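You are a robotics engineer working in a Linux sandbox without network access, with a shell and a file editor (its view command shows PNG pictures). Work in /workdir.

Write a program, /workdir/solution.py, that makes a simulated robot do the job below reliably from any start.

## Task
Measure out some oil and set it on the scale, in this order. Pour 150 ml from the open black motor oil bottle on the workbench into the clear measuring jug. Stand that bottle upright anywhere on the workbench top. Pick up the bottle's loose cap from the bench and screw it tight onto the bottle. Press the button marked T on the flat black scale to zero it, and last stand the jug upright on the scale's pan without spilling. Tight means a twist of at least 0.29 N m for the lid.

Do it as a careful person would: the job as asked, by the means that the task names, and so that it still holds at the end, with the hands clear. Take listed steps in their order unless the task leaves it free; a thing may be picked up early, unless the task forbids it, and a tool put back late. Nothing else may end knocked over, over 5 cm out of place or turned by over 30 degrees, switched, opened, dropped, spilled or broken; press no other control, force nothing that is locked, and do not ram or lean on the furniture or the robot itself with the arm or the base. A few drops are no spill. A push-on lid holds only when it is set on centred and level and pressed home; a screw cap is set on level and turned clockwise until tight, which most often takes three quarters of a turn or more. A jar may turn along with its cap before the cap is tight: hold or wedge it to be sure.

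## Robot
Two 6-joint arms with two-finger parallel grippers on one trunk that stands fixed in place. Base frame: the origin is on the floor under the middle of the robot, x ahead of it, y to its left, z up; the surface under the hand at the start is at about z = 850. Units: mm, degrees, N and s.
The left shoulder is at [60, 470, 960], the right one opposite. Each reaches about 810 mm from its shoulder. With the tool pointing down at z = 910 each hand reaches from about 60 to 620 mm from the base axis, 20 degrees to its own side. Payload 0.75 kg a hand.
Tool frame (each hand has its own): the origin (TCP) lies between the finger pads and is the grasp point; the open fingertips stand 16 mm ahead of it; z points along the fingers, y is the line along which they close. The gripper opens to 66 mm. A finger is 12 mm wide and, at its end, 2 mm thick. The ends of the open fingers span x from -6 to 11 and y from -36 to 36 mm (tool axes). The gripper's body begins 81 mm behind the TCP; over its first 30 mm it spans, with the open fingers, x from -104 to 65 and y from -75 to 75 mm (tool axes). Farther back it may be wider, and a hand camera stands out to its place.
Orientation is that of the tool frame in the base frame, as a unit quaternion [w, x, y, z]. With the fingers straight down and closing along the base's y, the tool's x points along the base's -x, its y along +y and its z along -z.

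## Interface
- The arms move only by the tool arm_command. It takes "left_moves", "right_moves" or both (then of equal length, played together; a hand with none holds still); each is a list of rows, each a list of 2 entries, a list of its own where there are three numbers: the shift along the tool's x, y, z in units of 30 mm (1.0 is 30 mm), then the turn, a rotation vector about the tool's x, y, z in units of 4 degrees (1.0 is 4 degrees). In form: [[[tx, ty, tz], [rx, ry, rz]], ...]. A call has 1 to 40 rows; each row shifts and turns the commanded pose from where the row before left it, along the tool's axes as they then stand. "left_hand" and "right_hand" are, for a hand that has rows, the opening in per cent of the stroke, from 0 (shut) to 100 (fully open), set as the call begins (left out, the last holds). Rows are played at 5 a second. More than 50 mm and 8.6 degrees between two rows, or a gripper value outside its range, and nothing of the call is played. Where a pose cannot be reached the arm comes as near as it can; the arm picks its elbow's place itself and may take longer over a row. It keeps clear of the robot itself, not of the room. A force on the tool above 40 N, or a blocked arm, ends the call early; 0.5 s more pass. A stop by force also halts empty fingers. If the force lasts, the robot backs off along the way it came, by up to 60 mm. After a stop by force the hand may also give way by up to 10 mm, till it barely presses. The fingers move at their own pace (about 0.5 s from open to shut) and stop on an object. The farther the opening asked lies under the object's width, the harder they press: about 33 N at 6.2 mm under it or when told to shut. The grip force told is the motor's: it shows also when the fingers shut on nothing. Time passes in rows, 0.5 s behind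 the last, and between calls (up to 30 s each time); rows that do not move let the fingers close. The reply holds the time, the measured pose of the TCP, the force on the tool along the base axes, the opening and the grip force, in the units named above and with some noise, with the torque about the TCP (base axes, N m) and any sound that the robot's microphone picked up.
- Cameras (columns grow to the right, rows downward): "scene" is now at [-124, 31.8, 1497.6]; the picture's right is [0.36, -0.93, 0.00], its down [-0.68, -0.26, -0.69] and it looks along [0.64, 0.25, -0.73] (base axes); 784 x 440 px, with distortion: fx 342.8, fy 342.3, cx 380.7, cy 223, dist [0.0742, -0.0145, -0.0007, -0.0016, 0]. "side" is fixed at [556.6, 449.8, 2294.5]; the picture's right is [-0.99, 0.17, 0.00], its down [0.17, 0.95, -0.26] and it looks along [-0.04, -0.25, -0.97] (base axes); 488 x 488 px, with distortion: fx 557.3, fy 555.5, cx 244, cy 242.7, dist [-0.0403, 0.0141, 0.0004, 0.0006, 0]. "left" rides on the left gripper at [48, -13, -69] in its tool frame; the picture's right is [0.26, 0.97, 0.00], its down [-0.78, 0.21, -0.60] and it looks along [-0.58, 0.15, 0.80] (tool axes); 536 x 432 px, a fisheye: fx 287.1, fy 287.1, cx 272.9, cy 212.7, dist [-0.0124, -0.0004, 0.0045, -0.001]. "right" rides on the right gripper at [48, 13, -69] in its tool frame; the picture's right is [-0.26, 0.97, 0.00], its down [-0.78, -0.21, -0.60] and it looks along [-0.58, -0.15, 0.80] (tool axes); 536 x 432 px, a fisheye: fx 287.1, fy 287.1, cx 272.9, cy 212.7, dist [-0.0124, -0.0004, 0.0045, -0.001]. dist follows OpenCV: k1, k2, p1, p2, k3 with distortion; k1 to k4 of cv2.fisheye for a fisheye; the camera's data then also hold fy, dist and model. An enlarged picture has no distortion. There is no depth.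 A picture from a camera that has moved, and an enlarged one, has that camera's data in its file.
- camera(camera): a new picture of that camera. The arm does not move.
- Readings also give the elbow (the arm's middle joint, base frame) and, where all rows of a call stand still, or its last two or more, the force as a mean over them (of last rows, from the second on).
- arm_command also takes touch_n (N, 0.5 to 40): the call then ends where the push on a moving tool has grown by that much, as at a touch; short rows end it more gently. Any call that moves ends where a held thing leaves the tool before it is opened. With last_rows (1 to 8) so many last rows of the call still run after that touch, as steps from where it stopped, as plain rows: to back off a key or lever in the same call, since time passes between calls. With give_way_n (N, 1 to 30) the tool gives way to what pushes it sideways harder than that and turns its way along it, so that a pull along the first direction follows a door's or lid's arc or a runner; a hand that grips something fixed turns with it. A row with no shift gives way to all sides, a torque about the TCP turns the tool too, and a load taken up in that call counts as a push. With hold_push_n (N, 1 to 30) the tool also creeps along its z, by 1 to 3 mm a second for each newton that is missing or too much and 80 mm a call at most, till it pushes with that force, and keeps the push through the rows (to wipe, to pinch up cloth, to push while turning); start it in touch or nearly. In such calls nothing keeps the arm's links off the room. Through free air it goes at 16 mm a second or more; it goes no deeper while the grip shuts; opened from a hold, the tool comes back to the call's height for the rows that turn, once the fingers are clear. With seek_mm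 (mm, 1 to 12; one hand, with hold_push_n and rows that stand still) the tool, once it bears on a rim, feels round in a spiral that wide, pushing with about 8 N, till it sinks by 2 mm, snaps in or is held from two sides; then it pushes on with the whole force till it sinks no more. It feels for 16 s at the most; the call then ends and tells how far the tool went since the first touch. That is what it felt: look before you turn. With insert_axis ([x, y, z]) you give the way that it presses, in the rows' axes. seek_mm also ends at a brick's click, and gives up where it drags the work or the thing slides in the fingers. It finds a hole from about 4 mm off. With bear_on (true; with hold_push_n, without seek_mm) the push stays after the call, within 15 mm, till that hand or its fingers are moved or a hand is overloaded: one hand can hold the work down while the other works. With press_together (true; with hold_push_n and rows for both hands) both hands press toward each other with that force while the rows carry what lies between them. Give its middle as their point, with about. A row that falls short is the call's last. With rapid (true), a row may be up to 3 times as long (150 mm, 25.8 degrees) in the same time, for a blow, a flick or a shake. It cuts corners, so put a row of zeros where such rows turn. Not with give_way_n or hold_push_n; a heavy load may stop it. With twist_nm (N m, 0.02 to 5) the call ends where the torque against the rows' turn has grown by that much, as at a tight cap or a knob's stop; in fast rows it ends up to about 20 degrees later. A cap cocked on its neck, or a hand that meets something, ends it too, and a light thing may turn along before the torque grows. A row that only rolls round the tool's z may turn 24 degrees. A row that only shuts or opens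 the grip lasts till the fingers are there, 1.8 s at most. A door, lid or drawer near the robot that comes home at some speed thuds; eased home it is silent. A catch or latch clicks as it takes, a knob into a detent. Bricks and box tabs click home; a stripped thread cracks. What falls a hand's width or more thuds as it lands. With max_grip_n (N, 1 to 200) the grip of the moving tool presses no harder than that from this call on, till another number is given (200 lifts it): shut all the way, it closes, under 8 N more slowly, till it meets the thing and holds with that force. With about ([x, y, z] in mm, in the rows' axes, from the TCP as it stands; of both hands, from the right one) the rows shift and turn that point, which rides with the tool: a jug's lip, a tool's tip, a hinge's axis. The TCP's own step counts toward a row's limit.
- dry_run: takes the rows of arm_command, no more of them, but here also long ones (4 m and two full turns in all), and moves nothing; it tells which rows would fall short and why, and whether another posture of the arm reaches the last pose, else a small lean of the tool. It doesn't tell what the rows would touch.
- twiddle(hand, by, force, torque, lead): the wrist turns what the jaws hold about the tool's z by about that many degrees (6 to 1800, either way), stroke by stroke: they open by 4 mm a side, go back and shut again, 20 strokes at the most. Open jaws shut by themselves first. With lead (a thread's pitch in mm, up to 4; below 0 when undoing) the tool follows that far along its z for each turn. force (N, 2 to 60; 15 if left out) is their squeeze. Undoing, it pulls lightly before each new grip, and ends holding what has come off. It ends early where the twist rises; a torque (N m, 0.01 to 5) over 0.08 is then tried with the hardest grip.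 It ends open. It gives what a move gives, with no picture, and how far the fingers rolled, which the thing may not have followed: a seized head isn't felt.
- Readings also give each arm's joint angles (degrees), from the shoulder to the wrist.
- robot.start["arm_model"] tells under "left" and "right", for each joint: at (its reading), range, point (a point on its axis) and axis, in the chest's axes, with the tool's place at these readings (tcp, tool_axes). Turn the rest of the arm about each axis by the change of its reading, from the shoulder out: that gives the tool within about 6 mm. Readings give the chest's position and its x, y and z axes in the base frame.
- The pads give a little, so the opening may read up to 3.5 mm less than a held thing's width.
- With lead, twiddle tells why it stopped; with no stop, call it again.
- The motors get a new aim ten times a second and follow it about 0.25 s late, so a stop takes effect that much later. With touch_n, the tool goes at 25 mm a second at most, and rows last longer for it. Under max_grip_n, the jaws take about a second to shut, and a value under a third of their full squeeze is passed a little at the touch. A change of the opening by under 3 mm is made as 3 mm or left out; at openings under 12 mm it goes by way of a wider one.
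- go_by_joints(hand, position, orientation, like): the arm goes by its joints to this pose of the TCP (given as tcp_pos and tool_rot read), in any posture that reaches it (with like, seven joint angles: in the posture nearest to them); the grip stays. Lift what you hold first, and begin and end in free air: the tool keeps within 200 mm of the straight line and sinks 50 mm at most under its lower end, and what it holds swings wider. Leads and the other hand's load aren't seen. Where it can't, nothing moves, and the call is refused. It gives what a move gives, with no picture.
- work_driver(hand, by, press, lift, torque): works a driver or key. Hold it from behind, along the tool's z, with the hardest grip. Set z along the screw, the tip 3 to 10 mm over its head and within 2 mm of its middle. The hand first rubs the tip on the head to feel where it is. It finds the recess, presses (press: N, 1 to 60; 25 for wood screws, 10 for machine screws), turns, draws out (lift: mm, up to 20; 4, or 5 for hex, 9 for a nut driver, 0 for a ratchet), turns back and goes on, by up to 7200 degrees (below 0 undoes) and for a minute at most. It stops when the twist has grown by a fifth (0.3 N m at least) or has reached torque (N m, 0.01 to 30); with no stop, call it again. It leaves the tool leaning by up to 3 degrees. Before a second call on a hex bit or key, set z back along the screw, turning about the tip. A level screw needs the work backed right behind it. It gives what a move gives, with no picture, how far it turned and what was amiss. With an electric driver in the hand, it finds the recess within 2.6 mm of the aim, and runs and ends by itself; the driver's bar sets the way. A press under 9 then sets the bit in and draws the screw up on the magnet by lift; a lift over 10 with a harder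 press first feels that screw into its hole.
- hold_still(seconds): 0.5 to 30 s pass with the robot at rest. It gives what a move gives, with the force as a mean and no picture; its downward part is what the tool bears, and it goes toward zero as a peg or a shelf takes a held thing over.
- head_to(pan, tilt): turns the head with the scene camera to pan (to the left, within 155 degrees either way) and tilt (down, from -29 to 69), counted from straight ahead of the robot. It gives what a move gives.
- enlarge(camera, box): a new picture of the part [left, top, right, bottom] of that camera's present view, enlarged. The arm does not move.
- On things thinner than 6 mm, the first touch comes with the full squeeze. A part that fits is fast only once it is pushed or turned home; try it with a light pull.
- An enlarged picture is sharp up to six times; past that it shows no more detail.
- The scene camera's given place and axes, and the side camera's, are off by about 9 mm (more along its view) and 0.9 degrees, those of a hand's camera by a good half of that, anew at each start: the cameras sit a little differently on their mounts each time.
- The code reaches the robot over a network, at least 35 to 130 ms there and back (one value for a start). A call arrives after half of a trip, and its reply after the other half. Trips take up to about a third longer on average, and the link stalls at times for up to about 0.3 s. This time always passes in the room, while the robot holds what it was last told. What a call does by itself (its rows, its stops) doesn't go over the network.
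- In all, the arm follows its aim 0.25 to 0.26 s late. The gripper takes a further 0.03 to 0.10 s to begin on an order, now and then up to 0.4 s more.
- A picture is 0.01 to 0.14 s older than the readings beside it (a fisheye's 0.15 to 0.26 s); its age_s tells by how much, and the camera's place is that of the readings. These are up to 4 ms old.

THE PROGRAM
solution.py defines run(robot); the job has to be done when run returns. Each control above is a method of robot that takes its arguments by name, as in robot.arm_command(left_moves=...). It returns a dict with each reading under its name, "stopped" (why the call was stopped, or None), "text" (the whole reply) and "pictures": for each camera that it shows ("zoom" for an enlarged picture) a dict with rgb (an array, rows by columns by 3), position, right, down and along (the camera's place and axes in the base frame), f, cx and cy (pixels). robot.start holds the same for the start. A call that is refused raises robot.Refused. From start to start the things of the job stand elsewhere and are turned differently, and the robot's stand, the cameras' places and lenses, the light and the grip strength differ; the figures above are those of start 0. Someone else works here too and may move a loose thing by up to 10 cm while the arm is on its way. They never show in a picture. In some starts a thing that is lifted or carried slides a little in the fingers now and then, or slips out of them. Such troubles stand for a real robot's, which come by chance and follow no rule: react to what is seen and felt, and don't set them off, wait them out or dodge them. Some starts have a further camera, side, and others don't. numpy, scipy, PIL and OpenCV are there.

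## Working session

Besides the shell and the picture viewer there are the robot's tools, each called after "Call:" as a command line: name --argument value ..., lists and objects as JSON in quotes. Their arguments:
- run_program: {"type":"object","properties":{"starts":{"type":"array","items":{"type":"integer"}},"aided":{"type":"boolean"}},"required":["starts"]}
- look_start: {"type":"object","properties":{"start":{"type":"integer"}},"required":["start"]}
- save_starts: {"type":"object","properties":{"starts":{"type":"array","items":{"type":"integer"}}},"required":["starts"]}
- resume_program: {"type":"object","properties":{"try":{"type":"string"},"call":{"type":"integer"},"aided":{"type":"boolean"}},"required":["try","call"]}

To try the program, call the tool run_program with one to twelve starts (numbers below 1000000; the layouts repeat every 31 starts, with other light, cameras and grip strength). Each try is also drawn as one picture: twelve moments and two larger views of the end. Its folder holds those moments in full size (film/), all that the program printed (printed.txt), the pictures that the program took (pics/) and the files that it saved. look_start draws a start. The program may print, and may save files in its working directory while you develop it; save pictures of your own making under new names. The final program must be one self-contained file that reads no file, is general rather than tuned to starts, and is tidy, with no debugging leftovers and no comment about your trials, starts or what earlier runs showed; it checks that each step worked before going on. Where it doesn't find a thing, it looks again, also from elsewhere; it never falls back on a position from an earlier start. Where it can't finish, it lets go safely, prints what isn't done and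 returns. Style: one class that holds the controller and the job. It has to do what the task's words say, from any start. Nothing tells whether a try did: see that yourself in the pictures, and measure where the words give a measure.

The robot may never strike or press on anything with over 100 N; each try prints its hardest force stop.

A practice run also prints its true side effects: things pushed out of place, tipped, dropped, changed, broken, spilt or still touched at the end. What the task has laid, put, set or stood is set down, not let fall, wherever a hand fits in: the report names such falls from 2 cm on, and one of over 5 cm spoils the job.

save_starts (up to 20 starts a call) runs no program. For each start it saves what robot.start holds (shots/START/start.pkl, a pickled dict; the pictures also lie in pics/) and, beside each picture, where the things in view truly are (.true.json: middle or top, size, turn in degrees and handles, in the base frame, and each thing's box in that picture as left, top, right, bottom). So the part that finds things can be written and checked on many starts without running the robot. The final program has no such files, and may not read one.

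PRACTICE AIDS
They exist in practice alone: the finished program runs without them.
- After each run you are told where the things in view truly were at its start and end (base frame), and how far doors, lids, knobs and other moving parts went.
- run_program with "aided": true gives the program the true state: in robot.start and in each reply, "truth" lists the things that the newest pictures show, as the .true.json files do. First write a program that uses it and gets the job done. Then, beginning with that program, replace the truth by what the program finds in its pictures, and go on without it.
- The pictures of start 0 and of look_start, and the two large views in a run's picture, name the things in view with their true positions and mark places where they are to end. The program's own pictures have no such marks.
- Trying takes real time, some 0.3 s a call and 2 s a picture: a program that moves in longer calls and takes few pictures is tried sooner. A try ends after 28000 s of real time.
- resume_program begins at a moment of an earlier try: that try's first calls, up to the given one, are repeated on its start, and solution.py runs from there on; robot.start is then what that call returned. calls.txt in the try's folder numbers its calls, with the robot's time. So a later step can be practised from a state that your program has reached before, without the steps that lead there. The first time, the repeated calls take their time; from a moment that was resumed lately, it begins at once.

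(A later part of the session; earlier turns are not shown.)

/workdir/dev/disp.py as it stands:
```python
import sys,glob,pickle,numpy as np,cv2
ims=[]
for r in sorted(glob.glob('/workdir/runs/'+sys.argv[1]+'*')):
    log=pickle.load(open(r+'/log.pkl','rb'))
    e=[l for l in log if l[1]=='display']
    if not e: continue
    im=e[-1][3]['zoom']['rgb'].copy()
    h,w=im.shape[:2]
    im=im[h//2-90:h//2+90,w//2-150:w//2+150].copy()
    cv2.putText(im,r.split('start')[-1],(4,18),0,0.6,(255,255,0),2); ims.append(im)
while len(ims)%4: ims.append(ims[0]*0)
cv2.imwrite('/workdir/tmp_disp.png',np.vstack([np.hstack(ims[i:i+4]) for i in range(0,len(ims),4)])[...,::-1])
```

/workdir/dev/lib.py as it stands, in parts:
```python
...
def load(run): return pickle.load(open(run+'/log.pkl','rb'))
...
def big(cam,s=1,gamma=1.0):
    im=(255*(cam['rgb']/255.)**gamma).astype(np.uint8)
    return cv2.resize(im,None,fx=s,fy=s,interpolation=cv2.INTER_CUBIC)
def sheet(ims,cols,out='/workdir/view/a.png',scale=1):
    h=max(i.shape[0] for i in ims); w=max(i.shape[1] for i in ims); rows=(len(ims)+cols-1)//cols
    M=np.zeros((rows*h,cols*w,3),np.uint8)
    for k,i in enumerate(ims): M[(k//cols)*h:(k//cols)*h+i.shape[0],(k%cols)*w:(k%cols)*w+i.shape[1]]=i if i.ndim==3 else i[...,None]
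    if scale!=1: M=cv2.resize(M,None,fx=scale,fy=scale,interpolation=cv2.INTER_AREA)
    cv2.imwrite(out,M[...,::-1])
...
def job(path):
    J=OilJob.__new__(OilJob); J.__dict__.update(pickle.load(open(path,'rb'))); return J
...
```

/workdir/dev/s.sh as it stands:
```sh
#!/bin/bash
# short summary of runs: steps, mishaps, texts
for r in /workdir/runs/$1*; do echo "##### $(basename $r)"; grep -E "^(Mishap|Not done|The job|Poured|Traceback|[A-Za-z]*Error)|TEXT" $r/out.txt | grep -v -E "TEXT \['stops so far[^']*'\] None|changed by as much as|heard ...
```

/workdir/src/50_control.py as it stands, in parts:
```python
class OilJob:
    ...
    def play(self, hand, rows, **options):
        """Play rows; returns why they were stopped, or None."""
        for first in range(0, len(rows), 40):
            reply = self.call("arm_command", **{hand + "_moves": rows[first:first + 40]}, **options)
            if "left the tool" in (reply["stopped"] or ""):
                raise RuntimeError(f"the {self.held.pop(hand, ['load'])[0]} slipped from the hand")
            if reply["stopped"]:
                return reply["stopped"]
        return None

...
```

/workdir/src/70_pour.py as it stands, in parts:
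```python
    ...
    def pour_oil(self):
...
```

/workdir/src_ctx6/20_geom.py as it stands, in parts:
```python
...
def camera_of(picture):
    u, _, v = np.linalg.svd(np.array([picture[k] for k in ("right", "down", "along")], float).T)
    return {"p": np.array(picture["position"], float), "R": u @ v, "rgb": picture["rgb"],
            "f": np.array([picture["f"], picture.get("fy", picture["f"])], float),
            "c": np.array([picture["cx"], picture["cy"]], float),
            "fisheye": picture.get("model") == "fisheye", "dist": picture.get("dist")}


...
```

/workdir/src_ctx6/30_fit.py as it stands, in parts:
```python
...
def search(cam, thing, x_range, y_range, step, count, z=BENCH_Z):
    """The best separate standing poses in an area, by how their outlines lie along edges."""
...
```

Call:
run_program --starts '[157,158,159,160,161,164,166,167,169,174]' --aided true

```text
start 157: the program ran to its end; ended at 562 s after 462 calls; force stops 0; side effects: jug tipped; spilled 127 ml or g; something was spilt; picture: runs/033_start157/film.png
truly, at the start (base frame, mm): motor oil bottle middle [444.0, 449.0, 961.0], turned -121.0 degrees; measuring jug middle [386.0, 110.0, 922.0], turned 81.0 degrees; parts scale tare button middle [314.0, -145.0, 869.0], slid to -0.0 (shut 0.0, open 2.0); parts scale pan top [418.0, -90.0, 868.0], turned -90.0 degrees; lid middle [350.0, 270.0, 861.0], turned -90.0 degrees; plastic tag middle [581.0, -319.0, 851.0], turned -90.0 degrees; terminal clamp bolt middle [631.0, -438.0, 861.0], turned to -0.0 degrees (shut 0.0, open 720.0); battery terminal clamp middle [632.0, -458.0, 859.0], turned -98.0 degrees; red box flap middle [627.0, -440.0, 851.0], turned -90.0 degrees
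truly, at the end (base frame, mm): motor oil bottle middle [346.0, 232.0, 961.0], turned -135.0 degrees; measuring jug middle [492.0, -82.0, 919.0], turned 0.0 degrees; workbench top top [780.0, -220.0, 850.0], turned -90.0 degrees; parts scale tare button middle [314.0, -145.0, 869.0], slid to -0.0 (shut 0.0, open 2.0); parts scale pan top [418.0, -90.0, 868.0], turned -90.0 degrees; vice jaw middle [270.0, 660.0, 920.0], slid to 0.0 (shut 0.0, open 80.0); vice screw bar middle [195.0, 660.0, 896.0], turned to 0.0 degrees (shut 0.0, open 200.0); lid middle [346.0, 232.0, 1066.0], turned -118.0 degrees
truly, parts that move: parts scale tare button slides from 0 (shut) to 2 (open) mm: -0 at the start, -0 to 1.8 on the way, -0 at the end; terminal clamp bolt turns from 0 (shut) to 720 (open) degrees: -0 at the start, -0 to -0 on the way, -0 at the end; vice jaw slides from 0 (shut) to 80 (open) mm: 0 at the start, 0 to 0 on the way, 0 at the end; vice screw bar turns from 0 (shut) to 200 (open) degrees: 0 at the start, 0 to 0 on the way, 0 at the end; purple battery pack release button slides from 0 (shut) to 3 (open) mm: -0 at the start, -0 to -0 on the way, -0 at the end; black card end turns from 0 (shut) to 150 (open) degrees: 0 at the start, 0 to 0 on the way, 0 at the end; black card end turns from 0 (shut) to 150 (open) degrees: 0 at the start, 0 to 0 on the way, 0 at the end; black card end turns from 0 (shut) to 150 (open) degrees: 0 at the start, 0 to 0 on the way, 0 at the end

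start 158: the program ran to its end; ended at 474 s after 404 calls; force stops 0; side effects: none; picture: runs/033_start158/film.png
truly, at the start (base frame, mm): motor oil bottle middle [447.0, 528.0, 961.0], turned -9.0 degrees; measuring jug middle [385.0, 191.0, 922.0], turned -153.0 degrees; parts scale tare button middle [264.0, -95.0, 869.0], slid to -0.0 (shut 0.0, open 2.0); parts scale pan top [368.0, -40.0, 868.0], turned -90.0 degrees; lid middle [300.0, 320.0, 861.0], turned -90.0 degrees; spare purple pack release button middle [553.0, -652.0, 892.0], slid to -0.0 (shut 0.0, open 3.0); battery terminal clamp middle [582.0, -408.0, 859.0], turned -98.0 degrees; terminal clamp bolt middle [581.0, -388.0, 861.0], turned to -0.0 degrees (shut 0.0, open 720.0); red box flap middle [577.0, -390.0, 851.0], turned -90.0 degrees; round cream release button middle [624.0, -386.0, 900.0], slid to -0.0 (shut 0.0, open 4.0); plastic tag middle [531.0, -269.0, 851.0], turned -90.0 degrees
truly, at the end (base frame, mm): motor oil bottle middle [287.0, 189.0, 961.0], turned 42.0 degrees; measuring jug middle [387.0, 126.0, 922.0], turned -159.0 degrees; workbench top top [730.0, -170.0, 850.0], turned -90.0 degrees; parts scale tare button middle [264.0, -95.0, 869.0], slid to -0.0 (shut 0.0, open 2.0); parts scale pan top [368.0, -40.0, 868.0], turned -90.0 degrees; vice jaw middle [220.0, 710.0, 920.0], slid to 0.0 (shut 0.0, open 80.0); vice screw bar middle [145.0, 710.0, 896.0], turned to 0.0 degrees (shut 0.0, open 200.0); spare purple pack release button middle [553.0, -652.0, 892.0], slid to -0.0 (shut 0.0, open 3.0); spare cover bolt middle [530.0, 590.0, 863.0], turned -90.0 degrees
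truly, parts that move: parts scale tare button slides from 0 (shut) to 2 (open) mm: -0 at the start, -0 to 2 on the way, -0 at the end; spare purple pack release button slides from 0 (shut) to 3 (open) mm: -0 at the start, -0 to -0 on the way, -0 at the end; terminal clamp bolt turns from 0 (shut) to 720 (open) degrees: -0 at the start, -0 to -0 on the way, -0 at the end; round cream release button slides from 0 (shut) to 4 (open) mm: -0 at the start, -0 to -0 on the way, -0 at the end; vice jaw slides from 0 (shut) to 80 (open) mm: 0 at the start, 0 to 0 on the way, 0 at the end; vice screw bar turns from 0 (shut) to 200 (open) degrees: 0 at the start, 0 to 0 on the way, 0 at the end; purple battery pack release button slides from 0 (shut) to 3 (open) mm: -0 at the start, -0 to -0 on the way, -0 at the end; black card end turns from 0 (shut) to 150 (open) degrees: 0 at the start, 0 to 0 on the way, 0 at the end

start 159: the program ran to its end; ended at 624 s after 567 calls; force stops 0; side effects: spilled 432 ml or g; something was spilt; picture: runs/033_start159/film.png
truly, at the start (base frame, mm): motor oil bottle middle [389.0, 433.0, 961.0], turned 93.0 degrees; measuring jug middle [463.0, 177.0, 922.0], turned -76.0 degrees; workbench top top [780.0, -220.0, 850.0], turned -90.0 degrees; parts scale tare button middle [314.0, -145.0, 869.0], slid to -0.0 (shut 0.0, open 2.0); parts scale pan top [418.0, -90.0, 868.0], turned -90.0 degrees; lid middle [350.0, 270.0, 861.0], turned -90.0 degrees; plastic tag middle [581.0, -319.0, 851.0], turned -90.0 degrees; terminal clamp bolt middle [631.0, -438.0, 861.0], turned to -0.0 degrees (shut 0.0, open 720.0); battery terminal clamp middle [632.0, -458.0, 859.0], turned -98.0 degrees; red box flap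 middle [627.0, -440.0, 851.0], turned -90.0 degrees
truly, at the end (base frame, mm): motor oil bottle middle [453.0, 380.0, 961.0], turned 168.0 degrees; measuring jug middle [489.0, 245.0, 922.0], turned -123.0 degrees; workbench top top [780.0, -220.0, 850.0], turned -90.0 degrees; parts scale tare button middle [314.0, -145.0, 869.0], slid to -0.0 (shut 0.0, open 2.0); parts scale pan top [418.0, -90.0, 868.0], turned -90.0 degrees; vice jaw middle [270.0, 660.0, 920.0], slid to 0.0 (shut 0.0, open 80.0); vice screw bar middle [195.0, 660.0, 896.0], turned to 0.0 degrees (shut 0.0, open 200.0)
truly, parts that move: parts scale tare button slides from 0 (shut) to 2 (open) mm: -0 at the start, -0 to -0 on the way, -0 at the end; terminal clamp bolt turns from 0 (shut) to 720 (open) degrees: -0 at the start, -0 to -0 on the way, -0 at the end; vice jaw slides from 0 (shut) to 80 (open) mm: 0 at the start, 0 to 0 on the way, 0 at the end; vice screw bar turns from 0 (shut) to 200 (open) degrees: 0 at the start, 0 to 0 on the way, 0 at the end; black card end turns from 0 (shut) to 150 (open) degrees: 0 at the start, 0 to 0 on the way, 0 at the end; purple battery pack release button slides from 0 (shut) to 3 (open) mm: -0 at the start, -0 to -0 on the way, -0 at the end; black card end turns from 0 (shut) to 150 (open) degrees: 0 at the start, 0 to 0 on the way, 0 at the end; black card end turns from 0 (shut) to 150 (open) degrees: 0 at the start, 0 to 0 on the way, 0 at the end

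start 160: the program ran to its end; ended at 507 s after 398 calls; force stops 0; side effects: none; picture: runs/033_start160/film.png
truly, at the start (base frame, mm): motor oil bottle middle [497.0, 470.0, 961.0], turned 161.0 degrees; measuring jug middle [466.0, 172.0, 922.0], turned -1.0 degrees; workbench top top [780.0, -220.0, 850.0], turned -90.0 degrees; parts scale tare button middle [314.0, -145.0, 869.0], slid to -0.0 (shut 0.0, open 2.0); parts scale pan top [418.0, -90.0, 868.0], turned -90.0 degrees; lid middle [350.0, 270.0, 861.0], turned -90.0 degrees; plastic tag middle [581.0, -319.0, 851.0], turned -90.0 degrees; terminal clamp bolt middle [631.0, -438.0, 861.0], turned to -0.0 degrees (shut 0.0, open 720.0); battery terminal clamp middle [632.0, -458.0, 859.0], turned -98.0 degrees; red box flap middle [627.0, -440.0, 851.0], turned -90.0 degrees
truly, at the end (base frame, mm): motor oil bottle middle [319.0, 180.0, 961.0], turned 82.0 degrees; measuring jug middle [432.0, -85.0, 940.0], turned 21.0 degrees; workbench top top [780.0, -220.0, 850.0], turned -90.0 degrees; parts scale tare button middle [314.0, -145.0, 869.0], slid to -0.0 (shut 0.0, open 2.0); parts scale pan top [418.0, -90.0, 868.0], turned -90.0 degrees; vice jaw middle [270.0, 660.0, 920.0], slid to 0.0 (shut 0.0, open 80.0); vice screw bar middle [195.0, 660.0, 896.0], turned to 0.0 degrees (shut 0.0, open 200.0)
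truly, parts that move: parts scale tare button slides from 0 (shut) to 2 (open) mm: -0 at the start, -0 to 1.4 on the way, -0 at the end; terminal clamp bolt turns from 0 (shut) to 720 (open) degrees: -0 at the start, -0 to -0 on the way, -0 at the end; vice jaw slides from 0 (shut) to 80 (open) mm: 0 at the start, 0 to 0 on the way, 0 at the end; vice screw bar turns from 0 (shut) to 200 (open) degrees: 0 at the start, 0 to 0 on the way, 0 at the end; black card end turns from 0 (shut) to 150 (open) degrees: 0 at the start, 0 to 0 on the way, 0 at the end; purple battery pack release button slides from 0 (shut) to 3 (open) mm: -0 at the start, -0 to -0 on the way, -0 at the end; black card end turns from 0 (shut) to 150 (open) degrees: 0 at the start, 0 to 0 on the way, 0 at the end; black card end turns from 0 (shut) to 150 (open) degrees: 0 at the start, 0 to 0 on the way, 0 at the end

start 161: the program ran to its end; ended at 523 s after 424 calls; force stops 0; side effects: none; picture: runs/033_start161/film.png
truly, at the start (base frame, mm): motor oil bottle middle [448.0, 374.0, 961.0], turned 164.0 degrees; measuring jug middle [392.0, 139.0, 922.0], turned -3.0 degrees; parts scale tare button middle [314.0, -145.0, 869.0], slid to -0.0 (shut 0.0, open 2.0); parts scale pan top [418.0, -90.0, 868.0], turned -90.0 degrees; lid middle [350.0, 270.0, 861.0], turned -90.0 degrees; plastic tag middle [581.0, -319.0, 851.0], turned -90.0 degrees; terminal clamp bolt middle [631.0, -438.0, 861.0], turned to -0.0 degrees (shut 0.0, open 720.0); battery terminal clamp middle [632.0, -458.0, 859.0], turned -98.0 degrees; red box flap middle [627.0, -440.0, 851.0], turned -90.0 degrees
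truly, at the end (base frame, mm): motor oil bottle middle [333.0, 121.0, 961.0], turned 65.0 degrees; measuring jug middle [435.0, -81.0, 940.0], turned 31.0 degrees; workbench top top [780.0, -220.0, 850.0], turned -90.0 degrees; parts scale tare button middle [314.0, -145.0, 869.0], slid to -0.0 (shut 0.0, open 2.0); parts scale pan top [418.0, -90.0, 868.0], turned -90.0 degrees; vice jaw middle [270.0, 660.0, 920.0], slid to 0.0 (shut 0.0, open 80.0); vice screw bar middle [195.0, 660.0, 896.0], turned to 0.0 degrees (shut 0.0, open 200.0); spare purple pack release button middle [603.0, -702.0, 892.0], slid to -0.0 (shut 0.0, open 3.0)
truly, parts that move: parts scale tare button slides from 0 (shut) to 2 (open) mm: -0 at the start, -0 to 2 on the way, -0 at the end; terminal clamp bolt turns from 0 (shut) to 720 (open) degrees: -0 at the start, -0 to -0 on the way, -0 at the end; vice jaw slides from 0 (shut) to 80 (open) mm: 0 at the start, 0 to 0 on the way, 0 at the end; vice screw bar turns from 0 (shut) to 200 (open) degrees: 0 at the start, 0 to 0 on the way, 0 at the end; black card end turns from 0 (shut) to 150 (open) degrees: 0 at the start, 0 to 0 on the way, 0 at the end; purple battery pack release button slides from 0 (shut) to 3 (open) mm: -0 at the start, -0 to -0 on the way, -0 at the end; black card end turns from 0 (shut) to 150 (open) degrees: 0 at the start, 0 to 0 on the way, 0 at the end; black card end turns from 0 (shut) to 150 (open) degrees: 0 at the start, 0 to 0 on the way, 0 at the end

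start 164: the program ran to its end; ended at 504 s after 416 calls; force stops 0; side effects: none; picture: runs/033_start164/film.png
truly, at the start (base frame, mm): motor oil bottle middle [462.0, 385.0, 961.0], turned 115.0 degrees; measuring jug middle [374.0, 104.0, 922.0], turned -169.0 degrees; workbench top top [780.0, -220.0, 850.0], turned -90.0 degrees; parts scale tare button middle [314.0, -145.0, 869.0], slid to -0.0 (shut 0.0, open 2.0); parts scale pan top [418.0, -90.0, 868.0], turned -90.0 degrees; lid middle [350.0, 270.0, 861.0], turned -90.0 degrees; plastic tag middle [581.0, -319.0, 851.0], turned -90.0 degrees; terminal clamp bolt middle [631.0, -438.0, 861.0], turned to -0.0 degrees (shut 0.0, open 720.0); battery terminal clamp middle [632.0, -458.0, 859.0], turned -98.0 degrees; red box flap middle [627.0, -440.0, 851.0], turned -90.0 degrees
truly, at the end (base frame, mm): motor oil bottle middle [372.0, 242.0, 961.0], turned -128.0 degrees; measuring jug middle [406.0, -87.0, 940.0], turned 177.0 degrees; workbench top top [780.0, -220.0, 850.0], turned -90.0 degrees; parts scale tare button middle [314.0, -145.0, 869.0], slid to -0.0 (shut 0.0, open 2.0); parts scale pan top [418.0, -90.0, 868.0], turned -90.0 degrees; vice jaw middle [270.0, 660.0, 920.0], slid to 0.0 (shut 0.0, open 80.0); vice screw bar middle [195.0, 660.0, 896.0], turned to 0.0 degrees (shut 0.0, open 200.0); lid middle [372.0, 242.0, 1066.0], turned -91.0 degrees
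truly, parts that move: parts scale tare button slides from 0 (shut) to 2 (open) mm: -0 at the start, -0 to 2 on the way, -0 at the end; terminal clamp bolt turns from 0 (shut) to 720 (open) degrees: -0 at the start, -0 to -0 on the way, -0 at the end; vice jaw slides from 0 (shut) to 80 (open) mm: 0 at the start, 0 to 0 on the way, 0 at the end; vice screw bar turns from 0 (shut) to 200 (open) degrees: 0 at the start, 0 to 0 on the way, 0 at the end; black card end turns from 0 (shut) to 150 (open) degrees: 0 at the start, 0 to 0 on the way, 0 at the end; purple battery pack release button slides from 0 (shut) to 3 (open) mm: -0 at the start, -0 to -0 on the way, -0 at the end; black card end turns from 0 (shut) to 150 (open) degrees: 0 at the start, 0 to 0 on the way, 0 at the end; black card end turns from 0 (shut) to 150 (open) degrees: 0 at the start, 0 to 0 on the way, 0 at the end

start 166: the program ran to its end; ended at 534 s after 448 calls; force stops 2, the hardest at 40 N; side effects: none; picture: runs/033_start166/film.png
truly, at the start (base frame, mm): motor oil bottle middle [400.0, 443.0, 961.0], turned 82.0 degrees; measuring jug middle [346.0, 121.0, 922.0], turned -12.0 degrees; workbench top top [780.0, -220.0, 850.0], turned -90.0 degrees; parts scale tare button middle [314.0, -145.0, 869.0], slid to -0.0 (shut 0.0, open 2.0); parts scale pan top [418.0, -90.0, 868.0], turned -90.0 degrees; lid middle [350.0, 270.0, 861.0], turned -90.0 degrees; plastic tag middle [581.0, -319.0, 851.0], turned -90.0 degrees; terminal clamp bolt middle [631.0, -438.0, 861.0], turned to -0.0 degrees (shut 0.0, open 720.0); battery terminal clamp middle [632.0, -458.0, 859.0], turned -98.0 degrees; red box flap middle [627.0, -440.0, 851.0], turned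 -90.0 degrees
truly, at the end (base frame, mm): motor oil bottle middle [337.0, 132.0, 961.0], turned -130.0 degrees; measuring jug middle [434.0, -83.0, 940.0], turned 23.0 degrees; workbench top top [780.0, -220.0, 850.0], turned -90.0 degrees; parts scale tare button middle [314.0, -145.0, 869.0], slid to -0.0 (shut 0.0, open 2.0); parts scale pan top [418.0, -90.0, 868.0], turned -90.0 degrees; vice jaw middle [270.0, 660.0, 920.0], slid to 0.0 (shut 0.0, open 80.0); vice screw bar middle [195.0, 660.0, 896.0], turned to 0.0 degrees (shut 0.0, open 200.0)
truly, parts that move: parts scale tare button slides from 0 (shut) to 2 (open) mm: -0 at the start, -0 to 2 on the way, -0 at the end; terminal clamp bolt turns from 0 (shut) to 720 (open) degrees: -0 at the start, -0 to -0 on the way, -0 at the end; vice jaw slides from 0 (shut) to 80 (open) mm: 0 at the start, 0 to 0 on the way, 0 at the end; vice screw bar turns from 0 (shut) to 200 (open) degrees: 0 at the start, 0 to 0 on the way, 0 at the end; purple battery pack release button slides from 0 (shut) to 3 (open) mm: -0 at the start, -0 to -0 on the way, -0 at the end; black card end turns from 0 (shut) to 150 (open) degrees: 0 at the start, 0 to 0 on the way, 0 at the end; black card end turns from 0 (shut) to 150 (open) degrees: 0 at the start, 0 to 0 on the way, 0 at the end; black card end turns from 0 (shut) to 150 (open) degrees: 0 at the start, 0 to 0 on the way, 0 at the end

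start 167: the program ran to its end; ended at 503 s after 413 calls; force stops 0; side effects: none; picture: runs/033_start167/film.png
truly, at the start (base frame, mm): motor oil bottle middle [385.0, 417.0, 961.0], turned 69.0 degrees; measuring jug middle [373.0, 125.0, 922.0], turned -143.0 degrees; parts scale tare button middle [314.0, -145.0, 869.0], slid to -0.0 (shut 0.0, open 2.0); parts scale pan top [418.0, -90.0, 868.0], turned -90.0 degrees; lid middle [350.0, 270.0, 861.0], turned -90.0 degrees; plastic tag middle [581.0, -319.0, 851.0], turned -90.0 degrees; terminal clamp bolt middle [631.0, -438.0, 861.0], turned to -0.0 degrees (shut 0.0, open 720.0); battery terminal clamp middle [632.0, -458.0, 859.0], turned -98.0 degrees; red box flap middle [627.0, -440.0, 851.0], turned -90.0 degrees
truly, at the end (base frame, mm): motor oil bottle middle [344.0, 167.0, 961.0], turned 53.0 degrees; measuring jug middle [408.0, -95.0, 940.0], turned -150.0 degrees; workbench top top [780.0, -220.0, 850.0], turned -90.0 degrees; parts scale tare button middle [314.0, -145.0, 869.0], slid to -0.0 (shut 0.0, open 2.0); parts scale pan top [418.0, -90.0, 868.0], turned -90.0 degrees; vice jaw middle [270.0, 660.0, 920.0], slid to 0.0 (shut 0.0, open 80.0); vice screw bar middle [195.0, 660.0, 896.0], turned to 0.0 degrees (shut 0.0, open 200.0)
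truly, parts that move: parts scale tare button slides from 0 (shut) to 2 (open) mm: -0 at the start, -0 to 2 on the way, -0 at the end; terminal clamp bolt turns from 0 (shut) to 720 (open) degrees: -0 at the start, -0 to -0 on the way, -0 at the end; vice jaw slides from 0 (shut) to 80 (open) mm: 0 at the start, 0 to 0 on the way, 0 at the end; vice screw bar turns from 0 (shut) to 200 (open) degrees: 0 at the start, 0 to 0 on the way, 0 at the end; black card end turns from 0 (shut) to 150 (open) degrees: 0 at the start, 0 to 0 on the way, 0 at the end; purple battery pack release button slides from 0 (shut) to 3 (open) mm: -0 at the start, -0 to -0 on the way, -0 at the end; black card end turns from 0 (shut) to 150 (open) degrees: 0 at the start, 0 to 0 on the way, 0 at the end; black card end turns from 0 (shut) to 150 (open) degrees: 0 at the start, 0 to 0 on the way, 0 at the end

start 169: the program ran to its end; ended at 504 s after 403 calls; force stops 0; side effects: none; picture: runs/033_start169/film.png
truly, at the start (base frame, mm): motor oil bottle middle [454.0, 325.0, 961.0], turned -142.0 degrees; measuring jug middle [393.0, 124.0, 922.0], turned -114.0 degrees; parts scale tare button middle [314.0, -145.0, 869.0], slid to -0.0 (shut 0.0, open 2.0); parts scale pan top [418.0, -90.0, 868.0], turned -90.0 degrees; lid middle [350.0, 270.0, 861.0], turned -90.0 degrees; plastic tag middle [581.0, -319.0, 851.0], turned -90.0 degrees; terminal clamp bolt middle [631.0, -438.0, 861.0], turned to -0.0 degrees (shut 0.0, open 720.0); battery terminal clamp middle [632.0, -458.0, 859.0], turned -98.0 degrees; red box flap middle [627.0, -440.0, 851.0], turned -90.0 degrees
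truly, at the end (base frame, mm): motor oil bottle middle [343.0, 131.0, 961.0], turned -115.0 degrees; measuring jug middle [413.0, -98.0, 940.0], turned -122.0 degrees; workbench top top [780.0, -220.0, 850.0], turned -90.0 degrees; parts scale tare button middle [314.0, -145.0, 869.0], slid to -0.0 (shut 0.0, open 2.0); parts scale pan top [418.0, -90.0, 868.0], turned -90.0 degrees; vice jaw middle [270.0, 660.0, 920.0], slid to 0.0 (shut 0.0, open 80.0); vice screw bar middle [195.0, 660.0, 896.0], turned to 0.0 degrees (shut 0.0, open 200.0)
truly, parts that move: parts scale tare button slides from 0 (shut) to 2 (open) mm: -0 at the start, -0 to 2 on the way, -0 at the end; terminal clamp bolt turns from 0 (shut) to 720 (open) degrees: -0 at the start, -0 to -0 on the way, -0 at the end; vice jaw slides from 0 (shut) to 80 (open) mm: 0 at the start, 0 to 0 on the way, 0 at the end; vice screw bar turns from 0 (shut) to 200 (open) degrees: 0 at the start, 0 to 0 on the way, 0 at the end; black card end turns from 0 (shut) to 150 (open) degrees: 0 at the start, 0 to 0 on the way, 0 at the end; purple battery pack release button slides from 0 (shut) to 3 (open) mm: -0 at the start, -0 to -0 on the way, -0 at the end; black card end turns from 0 (shut) to 150 (open) degrees: 0 at the start, 0 to 0 on the way, 0 at the end; black card end turns from 0 (shut) to 150 (open) degrees: 0 at the start, 0 to 0 on the way, 0 at the end

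start 174: the program ran to its end; ended at 510 s after 431 calls; force stops 0; side effects: none; picture: runs/033_start174/film.png
truly, at the start (base frame, mm): motor oil bottle middle [445.0, 293.0, 961.0], turned -165.0 degrees; measuring jug middle [440.0, -67.0, 922.0], turned 177.0 degrees; parts scale tare button middle [414.0, -345.0, 869.0], slid to -0.0 (shut 0.0, open 2.0); parts scale pan top [518.0, -290.0, 868.0], turned -90.0 degrees; vice jaw middle [370.0, 460.0, 920.0], slid to 0.0 (shut 0.0, open 80.0); vice screw bar middle [295.0, 460.0, 896.0], turned to 0.0 degrees (shut 0.0, open 200.0); parts scale middle [500.0, -290.0, 859.0], turned -90.0 degrees
truly, at the end (base frame, mm): motor oil bottle middle [446.0, 204.0, 961.0], turned 46.0 degrees; measuring jug middle [502.0, -282.0, 940.0], turned 153.0 degrees; workbench top top [880.0, -420.0, 850.0], turned -90.0 degrees; parts scale tare button middle [414.0, -345.0, 869.0], slid to -0.0 (shut 0.0, open 2.0); parts scale pan top [518.0, -290.0, 868.0], turned -90.0 degrees; vice jaw middle [370.0, 460.0, 920.0], slid to 0.0 (shut 0.0, open 80.0); vice screw bar middle [295.0, 460.0, 896.0], turned to 0.0 degrees (shut 0.0, open 200.0)
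truly, parts that move: parts scale tare button slides from 0 (shut) to 2 (open) mm: -0 at the start, -0 to 2 on the way, -0 at the end; vice jaw slides from 0 (shut) to 80 (open) mm: 0 at the start, 0 to 0 on the way, 0 at the end; vice screw bar turns from 0 (shut) to 200 (open) degrees: 0 at the start, 0 to 0 on the way, 0 at the end; black card end turns from 0 (shut) to 150 (open) degrees: 0 at the start, 0 to 0 on the way, 0 at the end; purple battery pack release button slides from 0 (shut) to 3 (open) mm: -0 at the start, -0 to -0 on the way, -0 at the end; terminal clamp bolt turns from 0 (shut) to 720 (open) degrees: -0 at the start, -0 to -0 on the way, -0 at the end; round cream release button slides from 0 (shut) to 4 (open) mm: -0 at the start, -0 to -0 on the way, -0 at the end; black card end turns from 0 (shut) to 150 (open) degrees: 0 at the start, 0 to 0 on the way, 0 at the end
```

```bash
cd /workdir && dev/s.sh 033 130 | grep -v "the torque grew"; python3 dev/disp.py 033
```

```text
##### 033_start157
Poured about 149 ml.
Mishap: the jug is not seen on the pan.
Mishap: the fingers did not close on the jug as they should.
Not done: stand the jug on the scale.
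##### 033_start158
Poured about 146 ml.
The job is done.
##### 033_start159
Mishap: the bottle holds too little oil.
#360   TEXT ['left hand out of reach, approached as far as the arm can: row 1 (row 1: joint 6 at its end (1 is at the shoulder); s
#362   TEXT ['left hand out of reach, approached as far as the arm can: row 1 (row 1: joint 6 at its end (1 is at the shoulder); s
#364   TEXT ['left hand out of reach, approached as far as the arm can: row 1 (row 1: joint 6 at its end (1 is at the shoulder); s
#366   TEXT ['left hand out of reach, approached as far as the arm can: row 1 (row 1: joint 6 at its end (1 is at the shoulder); s
#368   TEXT ['left hand out of reach, approached as far as the arm can: row 1 (row 1: joint 6 at its end (1 is at the shoulder); s
#370   TEXT ['left hand out of reach, approached as far as the arm can: row 1 (row 1: joint 6 at its end (1 is at the shoulder); s
#372   TEXT ['left hand out of reach, approached as far as the arm can: row 1 (row 1: joint 6 at its end (1 is at the shoulder); s
#374   TEXT ['left hand out of reach, approached as far as the arm can: row 1 (row 1: joint 6 at its end (1 is at the shoulder); s
#376   TEXT ['left hand out of reach, approached as far as the arm can: row 1 (row 1: joint 6 at its end (1 is at the shoulder); s
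#378   TEXT ['left hand out of reach, approached as far as the arm can: row 1 (row 1: joint 6 at its end (1 is at the shoulder); s
#380   TEXT ['left hand out of reach, approached as far as the arm can: row 1 (row 1: joint 6 at its end (1 is at the shoulder); s
#382   TEXT ['left hand out of reach, approached as far as the arm can: row 1 (row 1: joint 6 at its end (1 is at the shoulder); s
#384   TEXT ['left hand out of reach, approached as far as the arm can: row 1 (row 1: joint 6 at its end (1 is at the shoulder); s
#386   TEXT ['left hand out of reach, approached as far as the arm can: row 1 (row 1: joint 6 at its end (1 is at the shoulder); s
#388   TEXT ['left hand out of reach, approached as far as the arm can: row 1 (row 1: joint 6 at its end (1 is at the shoulder); s
#390   TEXT ['left hand out of reach, approached as far as the arm can: row 1 (row 1: joint 6 at its end (1 is at the shoulder); s
#392   TEXT ['left hand out of reach, approached as far as the arm can: row 1 (row 1: joint 6 at its end (1 is at the shoulder); s
#394   TEXT ['left hand out of reach, approached as far as the arm can: row 1 (row 1: joint 6 at its end (1 is at the shoulder); s
#396   TEXT ['left hand out of reach, approached as far as the arm can: row 1 (row 1: joint 6 at its end (1 is at the shoulder); s
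Mishap: the bottle holds too little oil.
Not done: pour the oil, stand the bottle, screw the cap on, zero the scale, stand the jug on the scale.
##### 033_start160
Poured about 148 ml.
The job is done.
##### 033_start161
Poured about 158 ml.
The job is done.
##### 033_start164
Poured about 156 ml.
The job is done.
##### 033_start166
Poured about 156 ml.
#222   TEXT ['stopped in row 2 (left hand): the force on the tool passed its limit at 40 N (the readings are from after the stop);
#230   TEXT ['stopped in row 5 (left hand): the force on the tool passed its limit at 40 N (the readings are from after the stop);
The job is done.
##### 033_start167
Poured about 151 ml.
The job is done.
##### 033_start169
Poured about 153 ml.
The job is done.
##### 033_start174
Poured about 154 ml.
Mishap: something is in the right hand's way.
The job is done.
```

View /workdir/tmp_disp.png

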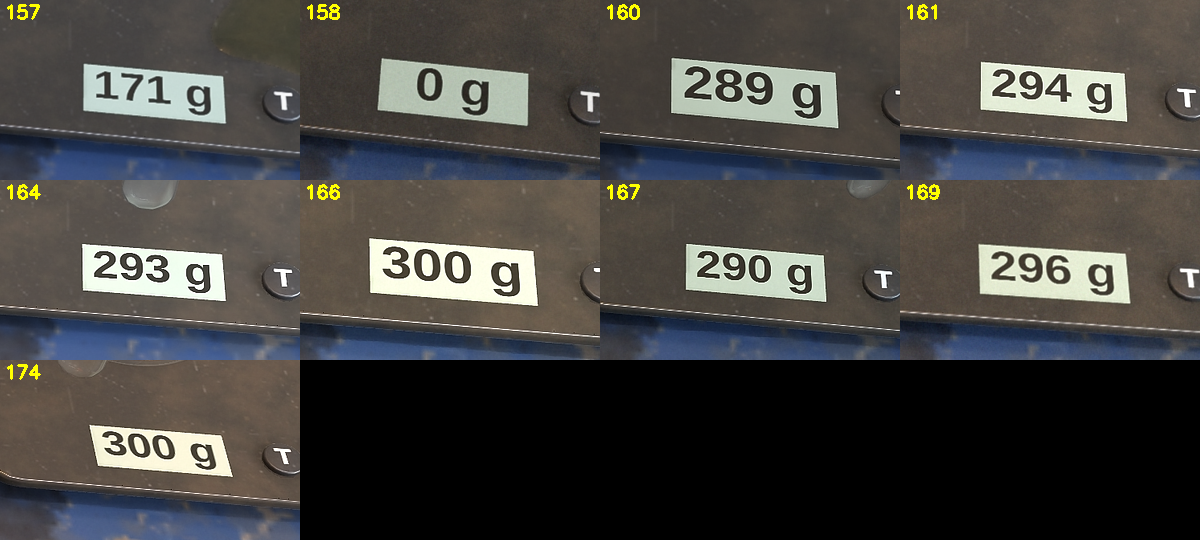

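```bash
cd /workdir && awk '/=== STEP pour_oil/{f=1} f' runs/033_start159/out.txt | awk '{print} /read_jug/{if(n++>1)exit}' | grep -E "^   [>~]|Mishap" | sed -e "s/arm_command //; s/  */ /g; s/'//g" | cut -c1-190 | tail -24
cat > dev/v28.py <<'E'
exec(open('/workdir/dev/lib.py').read())
run='/workdir/runs/033_start159'; log=load(run); J=job(run+'/pour_oil.pkl'); last=None
for e in log:
    t=e[4].get('measuring jug')
    if t and t['centre']!=last: print(e[0],e[2]['time_s'],list(e[3]),t['centre'],t['yaw']); last=t['centre']
E
python3 dev/v28.py
```

```text
 > find scale [403.7 -89.4 850. ] -0.1
 ~ refit bottle head fit=1.43 moved=0.1,0.1 at [393.7 431.5]
 ~ refit bottle hand fit=1.21 moved=1.0,2.6 at [393.6 432.5]
 > look_down_at bottle [393.6 432.5 850. ] 90.3
 > check_held bottle at [393.7 428.2 886.6] tilt 1.1 tcp-in-thing [ 0.5 0.2 216.7]
 > check_held bottle at [341.8 111. 893.6] tilt 0.7 tcp-in-thing [ -0.8 -1.8 215.1]
 ~ refit bottle head fit=1.51 moved=0.0,0.2 at [343.8 106.4]
 > find bottle [343.8 106.4 850. ] 115.8
 > put_bottle_at (DONE, {mot: ([340.0, 106.0, 961.0], 116.0, 0), mea: ([463.0, 177.0, 922.0], -76.0, 0), lid: ([350.0, 270.0, 861.0], -90.0, 0)})
 ~ refit bottle head fit=1.50 moved=0.1,0.8 at [343.7 106.3]
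 ~ refit bottle hand fit=1.17 moved=0.9,0.8 at [343. 106.8]
 > look_down_at bottle [343. 106.8 850. ] -64.1
 ~ refit bottle head fit=1.62 moved=1.0,0.7 at [343.9 106.5]
 > check_held bottle at [343.1 106.5 888.1] tilt 0.8 tcp-in-thing [ -5.1 0.3 107.7]
 ~ refit jug head fit=0.56 moved=0.8,0.6 at [462.6 190.1]
 ~ refit jug head fit=0.07 moved=2.0,0.0 at [378.2 116. ]
 ~ refit jug head fit=0.79 moved=1.7,1.2 at [339.8 -54.2]
 ~ refit jug head fit=1.02 moved=2.5,2.7 at [575.5 144.5]
 ~ refit jug head fit=0.14 moved=3.8,1.4 at [383.1 280.8]
 > check_held bottle at [ 607.5 340.9 1010.2] tilt 0.5 tcp-in-thing [ -2.1 -0.6 108.8]
 > check_held bottle at [ 613.3 356.4 1018.5] tilt 53.7 tcp-in-thing [ -1.9 -0.8 109.5]
 > read_jug t=223.1 tilt=53.68 V=0.0
 > read_jug t=226.3 tilt=67.31 V=0.0
 > read_jug t=227.5 tilt=68.81 V=0.0
4 5.0 ['scene'] [463.0, 177.0, 922.0] -76.0
303 374.5 ['zoom'] [463.0, 178.0, 923.0] -76.0
305 375.5 ['zoom'] [464.0, 182.0, 923.0] -76.0
307 376.6 ['zoom'] [464.0, 184.0, 922.0] -75.0
309 377.6 ['zoom'] [465.0, 184.0, 923.0] -75.0
311 378.7 ['zoom'] [464.0, 185.0, 923.0] -75.0
313 379.8 ['zoom'] [464.0, 187.0, 923.0] -75.0
315 380.8 ['zoom'] [464.0, 190.0, 922.0] -75.0
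319 383.0 ['zoom'] [465.0, 191.0, 923.0] -74.0
321 384.1 ['zoom'] [465.0, 191.0, 922.0] -74.0
436 494.4 ['zoom'] [490.0, 245.0, 922.0] -123.0
549 595.4 ['zoom'] [489.0, 245.0, 922.0] -123.0
```

```bash
cd /workdir && cat > dev/v29.py <<'E'
import re,glob,numpy as np,pickle
for name,key in (('jug','mea'),('bottle','mot'),('cap','lid'),('scale','par')):
  for cam in ('head','hand'):
    T,F=[],[]
    for f in glob.glob('/workdir/runs/0[23]*/out.txt'):
        L=open(f).read().split('\n')
        pl=[np.array(eval(m)[:2]) for l in L for m in re.findall(r"'%s': \((\[[^\]]*\])"%key,l)]
        if not pl: continue
        for l in L:
            m=re.search(r'~ refit %s %s fit=([\d.]+) .* at \[\s*([-\d.]+)\s+([-\d.]+)'%(name,cam),l)
            if m:
                p=np.array([float(m[2]),float(m[3])]); d=min(np.linalg.norm(p-q) for q in pl)
                (T if d<22 else F).append(float(m[1]))
    print(name,cam,'near truth',len(T),np.sort(T)[:14].round(2),np.median(T),'| far',len(F),np.sort(F)[::-1][:14].round(2))
E
python3 dev/v29.py; for s in 157 158; do echo "## $s"; awk '/=== STEP weigh_jug/{f=1} f' runs/033_start$s/out.txt | awk '{print} /Mishap/{exit}' | sed -e "s/arm_command //; s/  */ /g; s/'//g; s/ F=.*o=/ o=/" | cut -c1-150 | head -42; done
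```

```text
jug head near truth 189 [0.56 0.57 0.67 0.72 0.75 0.76 0.79 0.81 0.9  1.01 1.02 1.07 1.09 1.13] 1.46 | far 90 [1.12 1.08 1.05 1.04 1.03 1.03 1.02 1.01 1.01 1.   1.   1.   0.99 0.98]
jug hand near truth 25 [0.97 1.02 1.11 1.13 1.15 1.15 1.22 1.28 1.34 1.34 1.34 1.35 1.35 1.48] 1.35 | far 2 [0.92 0.9 ]
bottle head near truth 263 [0.29 0.29 0.39 0.42 0.44 0.54 0.56 0.8  0.81 0.93 0.95 0.99 1.   1.  ] 1.33 | far 67 [1.51 1.51 1.5  1.48 1.48 1.48 1.47 1.47 1.47 1.13 1.09 1.07 1.   0.95]
bottle hand near truth 61 [0.26 0.27 0.3  0.3  0.32 0.32 0.51 0.68 0.75 0.79 0.87 0.91 0.93 0.94] 1.12 | far 3 [1.3  1.26 1.23]
cap head near truth 81 [1.49 1.64 1.7  1.71 1.72 1.73 1.73 1.73 1.74 1.74 1.74 1.74 1.74 1.74] 1.85 | far 48 [0.76 0.76 0.75 0.69 0.68 0.65 0.64 0.61 0.61 0.61 0.6  0.59 0.59 0.59]
cap hand near truth 21 [1.46 1.46 1.5  1.5  1.5  1.51 1.53 1.54 1.54 1.55 1.55 1.56 1.56 1.56] 1.55 | far 0 []
scale head near truth 130 [0.54 1.1  1.2  1.24 1.26 1.27 1.28 1.28 1.3  1.31 1.31 1.32 1.32 1.32] 1.48 | far 46 [1.09 1.03 1.02 1.01 0.97 0.6  0.57 0.57 0.53 0.53 0.53 0.52 0.52 0.52]
scale hand near truth 13 [0.46 0.48 0.52 0.87 0.94 1.05 1.13 1.13 1.16 1.16 1.18 1.22 1.25] 1.13 | far 0 []
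## 157
=== STEP weigh_jug t 432.6 real 1040
 ~ refit scale head fit=1.44 moved=1.0,0.0 at [397.6 -90. ]
 > find scale [397.6 -90. 850. ] 0.2
 ~ refit jug head fit=0.77 moved=0.6,0.2 at [418.1 -80.8]
 ~ refit jug head fit=1.31 moved=0.1,0.1 at [382.2 93.6]
 > find jug [382.2 93.6 850. ] 82.5
#362 t=440.7 r n=1 {right_hand: 57.57575757575757} p=[ 278.4 -621.8 1193. ] q=[-34.7 -10.7 74.9 0.3 117.6 1.4] o=37.9 g=0.1
#363 t=443.3 go_by_joints r n=0 p=[ 293.1 8.5 1137.8] q=[ 56.6 20.6 51.4 19.5 83.1 -41.4] o=37.9 g=0.1
#364 t=445.1 r n=6 p=[ 322.4 85.7 1033.8] q=[ 58.5 37.2 44.3 19.4 72.8 -43.1] o=37.9 g=0.2
#365 t=446.0 r n=1 p=[ 323.8 84.2 1037.6] q=[ 58.1 37.2 43.8 20.2 73.4 -43.8] o=37.9 g=0.0
 ~ refit jug head fit=1.01 moved=3.8,1.2 at [386. 94.1]
 ~ refit jug hand fit=1.35 moved=4.2,2.1 at [383.1 97.1]
 > look_down_at jug [383.1 97.1 850. ] 81.6
#369 t=448.3 r n=2 p=[ 327.5 86. 1019.3] q=[ 58.1 37.2 47.1 19.7 69.9 -43.9] o=37.9 g=0.1
#370 t=449.1 r n=1 p=[ 327. 86.7 1019. ] q=[ 58.2 37.3 47.1 19.7 69.8 -43.8] o=37.9 g=0.0
#371 t=449.9 r n=1 p=[ 326.3 88.3 1020.2] q=[ 58.4 37.3 46.9 19.7 69.6 -43.2] o=37.9 g=0.0
#372 t=450.9 r n=2 p=[ 326.1 88.3 1006.5] q=[ 58.4 37.2 49.7 20. 67.3 -43.8] o=37.9 g=0.0
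#373 t=452.0 r n=2 p=[325.8 88.6 996.5] q=[ 58.4 36.8 52.3 20.6 64.8 -45.4] o=37.9 g=0.2
#374 t=453.0 r n=2 p=[325.7 86.7 982.7] q=[ 58.4 36.4 55.6 20.7 62. -46.3] o=37.9 g=0.2
#375 t=453.8 r n=1 p=[323.9 88. 987.9] q=[ 58.5 36.6 54.3 21. 63.5 -46.3] o=37.9 g=0.1
#376 t=455.8 r n=6 {right_hand: 0.0} p=[324.2 88.1 987.8] q=[ 58.4 36.7 54.1 21. 63.5 -46.3] o=2.9 g=30.6
#377 t=457.4 r n=5 p=[ 324.5 88.9 1021.3] q=[ 58.4 37.6 46.2 20.1 70.4 -43.4] o=2.9 g=31.7
 > check_held jug at [384. 96.8 878. ] tilt 1.3 tcp-in-thing [-17.7 56.6 143.6]
#379 t=461.4 r n=15 p=[ 357.1 -85.7 1028.3] q=[ 44. 7.4 92.4 24.7 54.9 -50.7] o=2.9 g=30.9
 > check_held jug at [ 416.5 -109.8 885.5] tilt 8.1 tcp-in-thing [-17.1 57. 144.8]
#381 t=462.7 r n=2 p=[ 357.1 -87.1 1018.7] q=[ 41.6 5.7 99.7 36.5 47.2 -61. ] o=2.5 g=31.1
#382 t=463.5 r n=1 p=[ 357. -86.2 1019.6] q=[ 41.7 5.5 100.1 37.1 46.5 -61.5] o=2.5 g=31.1
#383 t=465.1 r n=5 p=[ 354.7 -83.6 1017.3] q=[ 42. 5.5 101. 38.4 45.3 -63. ] o=2.5 g=30.9
#384 t=466.2 r n=3 p=[ 354.4 -83.5 1017. ] q=[ 42. 5.5 101. 38.3 45.3 -63.1] o=2.5 g=31.1
#385 t=468.3 r n=4 {right_hand: 45.45454545454545} p=[ 354.3 -83.3 1017.2] q=[ 42. 5.5 101. 38.4 45.3 -63.4] o=30.4 g=0.0
#386 t=469.6 r n=4 p=[ 352.7 -87.1 1051. ] q=[ 41.7 2.8 98.1 36.2 48.8 -60.4] o=30.4 g=0.1
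#387 t=471.4 r n=6 p=[ 351.8 -83.9 1150.6] q=[ 42. 2.9 78.7 29.3 65.8 -47.3] o=30.4 g=0.0
#388 t=473.8 go_by_joints r n=0 p=[ 279.3 -621.6 1189.4] q=[-34.9 -10.6 75.5 0.7 117.5 0.9] o=30.4 g=0.0
 ~ refit jug head fit=0.75 moved=1.7,3.8 at [413.2 -86.1]
 ~ refit jug head fit=0.92 moved=0.9,0.5 at [530.3 -59.4]
 ~ refit jug head fit=0.71 moved=0.5,0.5 at [335.2 622.1]
 ~ refit jug head fit=0.97 moved=0.6,0.4 at [ 557.1 -223.4]
 ~ refit jug head fit=0.56 moved=1.8,1.5 at [347.5 134.8]
 ~ refit jug head fit=0.94 moved=0.2,0.2 at [527.3 -61.4]
 ~ refit jug head fit=0.60 moved=0.8,0.2 at [333.6 620.8]
 ~ refit jug head fit=1.01 moved=1.6,0.7 at [ 556.9 -223.4]
 ~ refit jug head fit=0.63 moved=1.3,0.5 at [346.3 129.7]
## 158
=== STEP weigh_jug t 472.0 real 1131
 ~ refit scale head fit=1.47 moved=0.9,0.0 at [353. -39.3]
 > find scale [353. -39.3 850. ] 0.1
 ~ refit jug head fit=0.91 moved=0.6,0.5 at [381.1 -34.3]
=== END weigh_jug True {mot: ([287.0, 189.0, 961.0], 42.0, 0), mea: ([387.0, 126.0, 922.0], -159.0, 0), par: ([350.0, -40.0, 859.0], -90.0, 0), lid: (
=== BELIEF {bottle: ([290.0, 188.7, 850.0], 41), jug: ([402.0, 130.0, 850.0], -159), scale: ([353.0, -39.3, 850.0], 0)}
SNAP weigh_jug at call 404
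The job is done.
```

```bash
cd /workdir && cat > dev/v30.py <<'E'
exec(open('/workdir/dev/lib.py').read())
run='/workdir/runs/033_start157'; log=load(run); ims=[]
for e in log:
    if 366<=e[0]<=389 :
        k=list(e[3])[0]; im=big(camera_of(e[3][k]),1,0.8); t=e[4]['measuring jug']; print(e[0],k,{a:b for a,b in t.items() if a in('centre','yaw','tilt')})
        ims.append(im[:432,124:-124] if k=='zoom' else im)
sheet(ims,3,scale=0.9)
E
python3 dev/v30.py
```

```text
366 zoom {'centre': [389.0, 109.0, 922.0], 'yaw': 82.0, 'tilt': 0}
368 right {'centre': [389.0, 109.0, 922.0], 'yaw': 82.0, 'tilt': 0}
378 zoom {'centre': [384.0, 113.0, 956.0], 'yaw': 86.0, 'tilt': 1}
380 zoom {'centre': [405.0, -17.0, 963.0], 'yaw': 74.0, 'tilt': 40}
389 zoom {'centre': [492.0, -82.0, 919.0], 'yaw': 0.0, 'tilt': 86}
```

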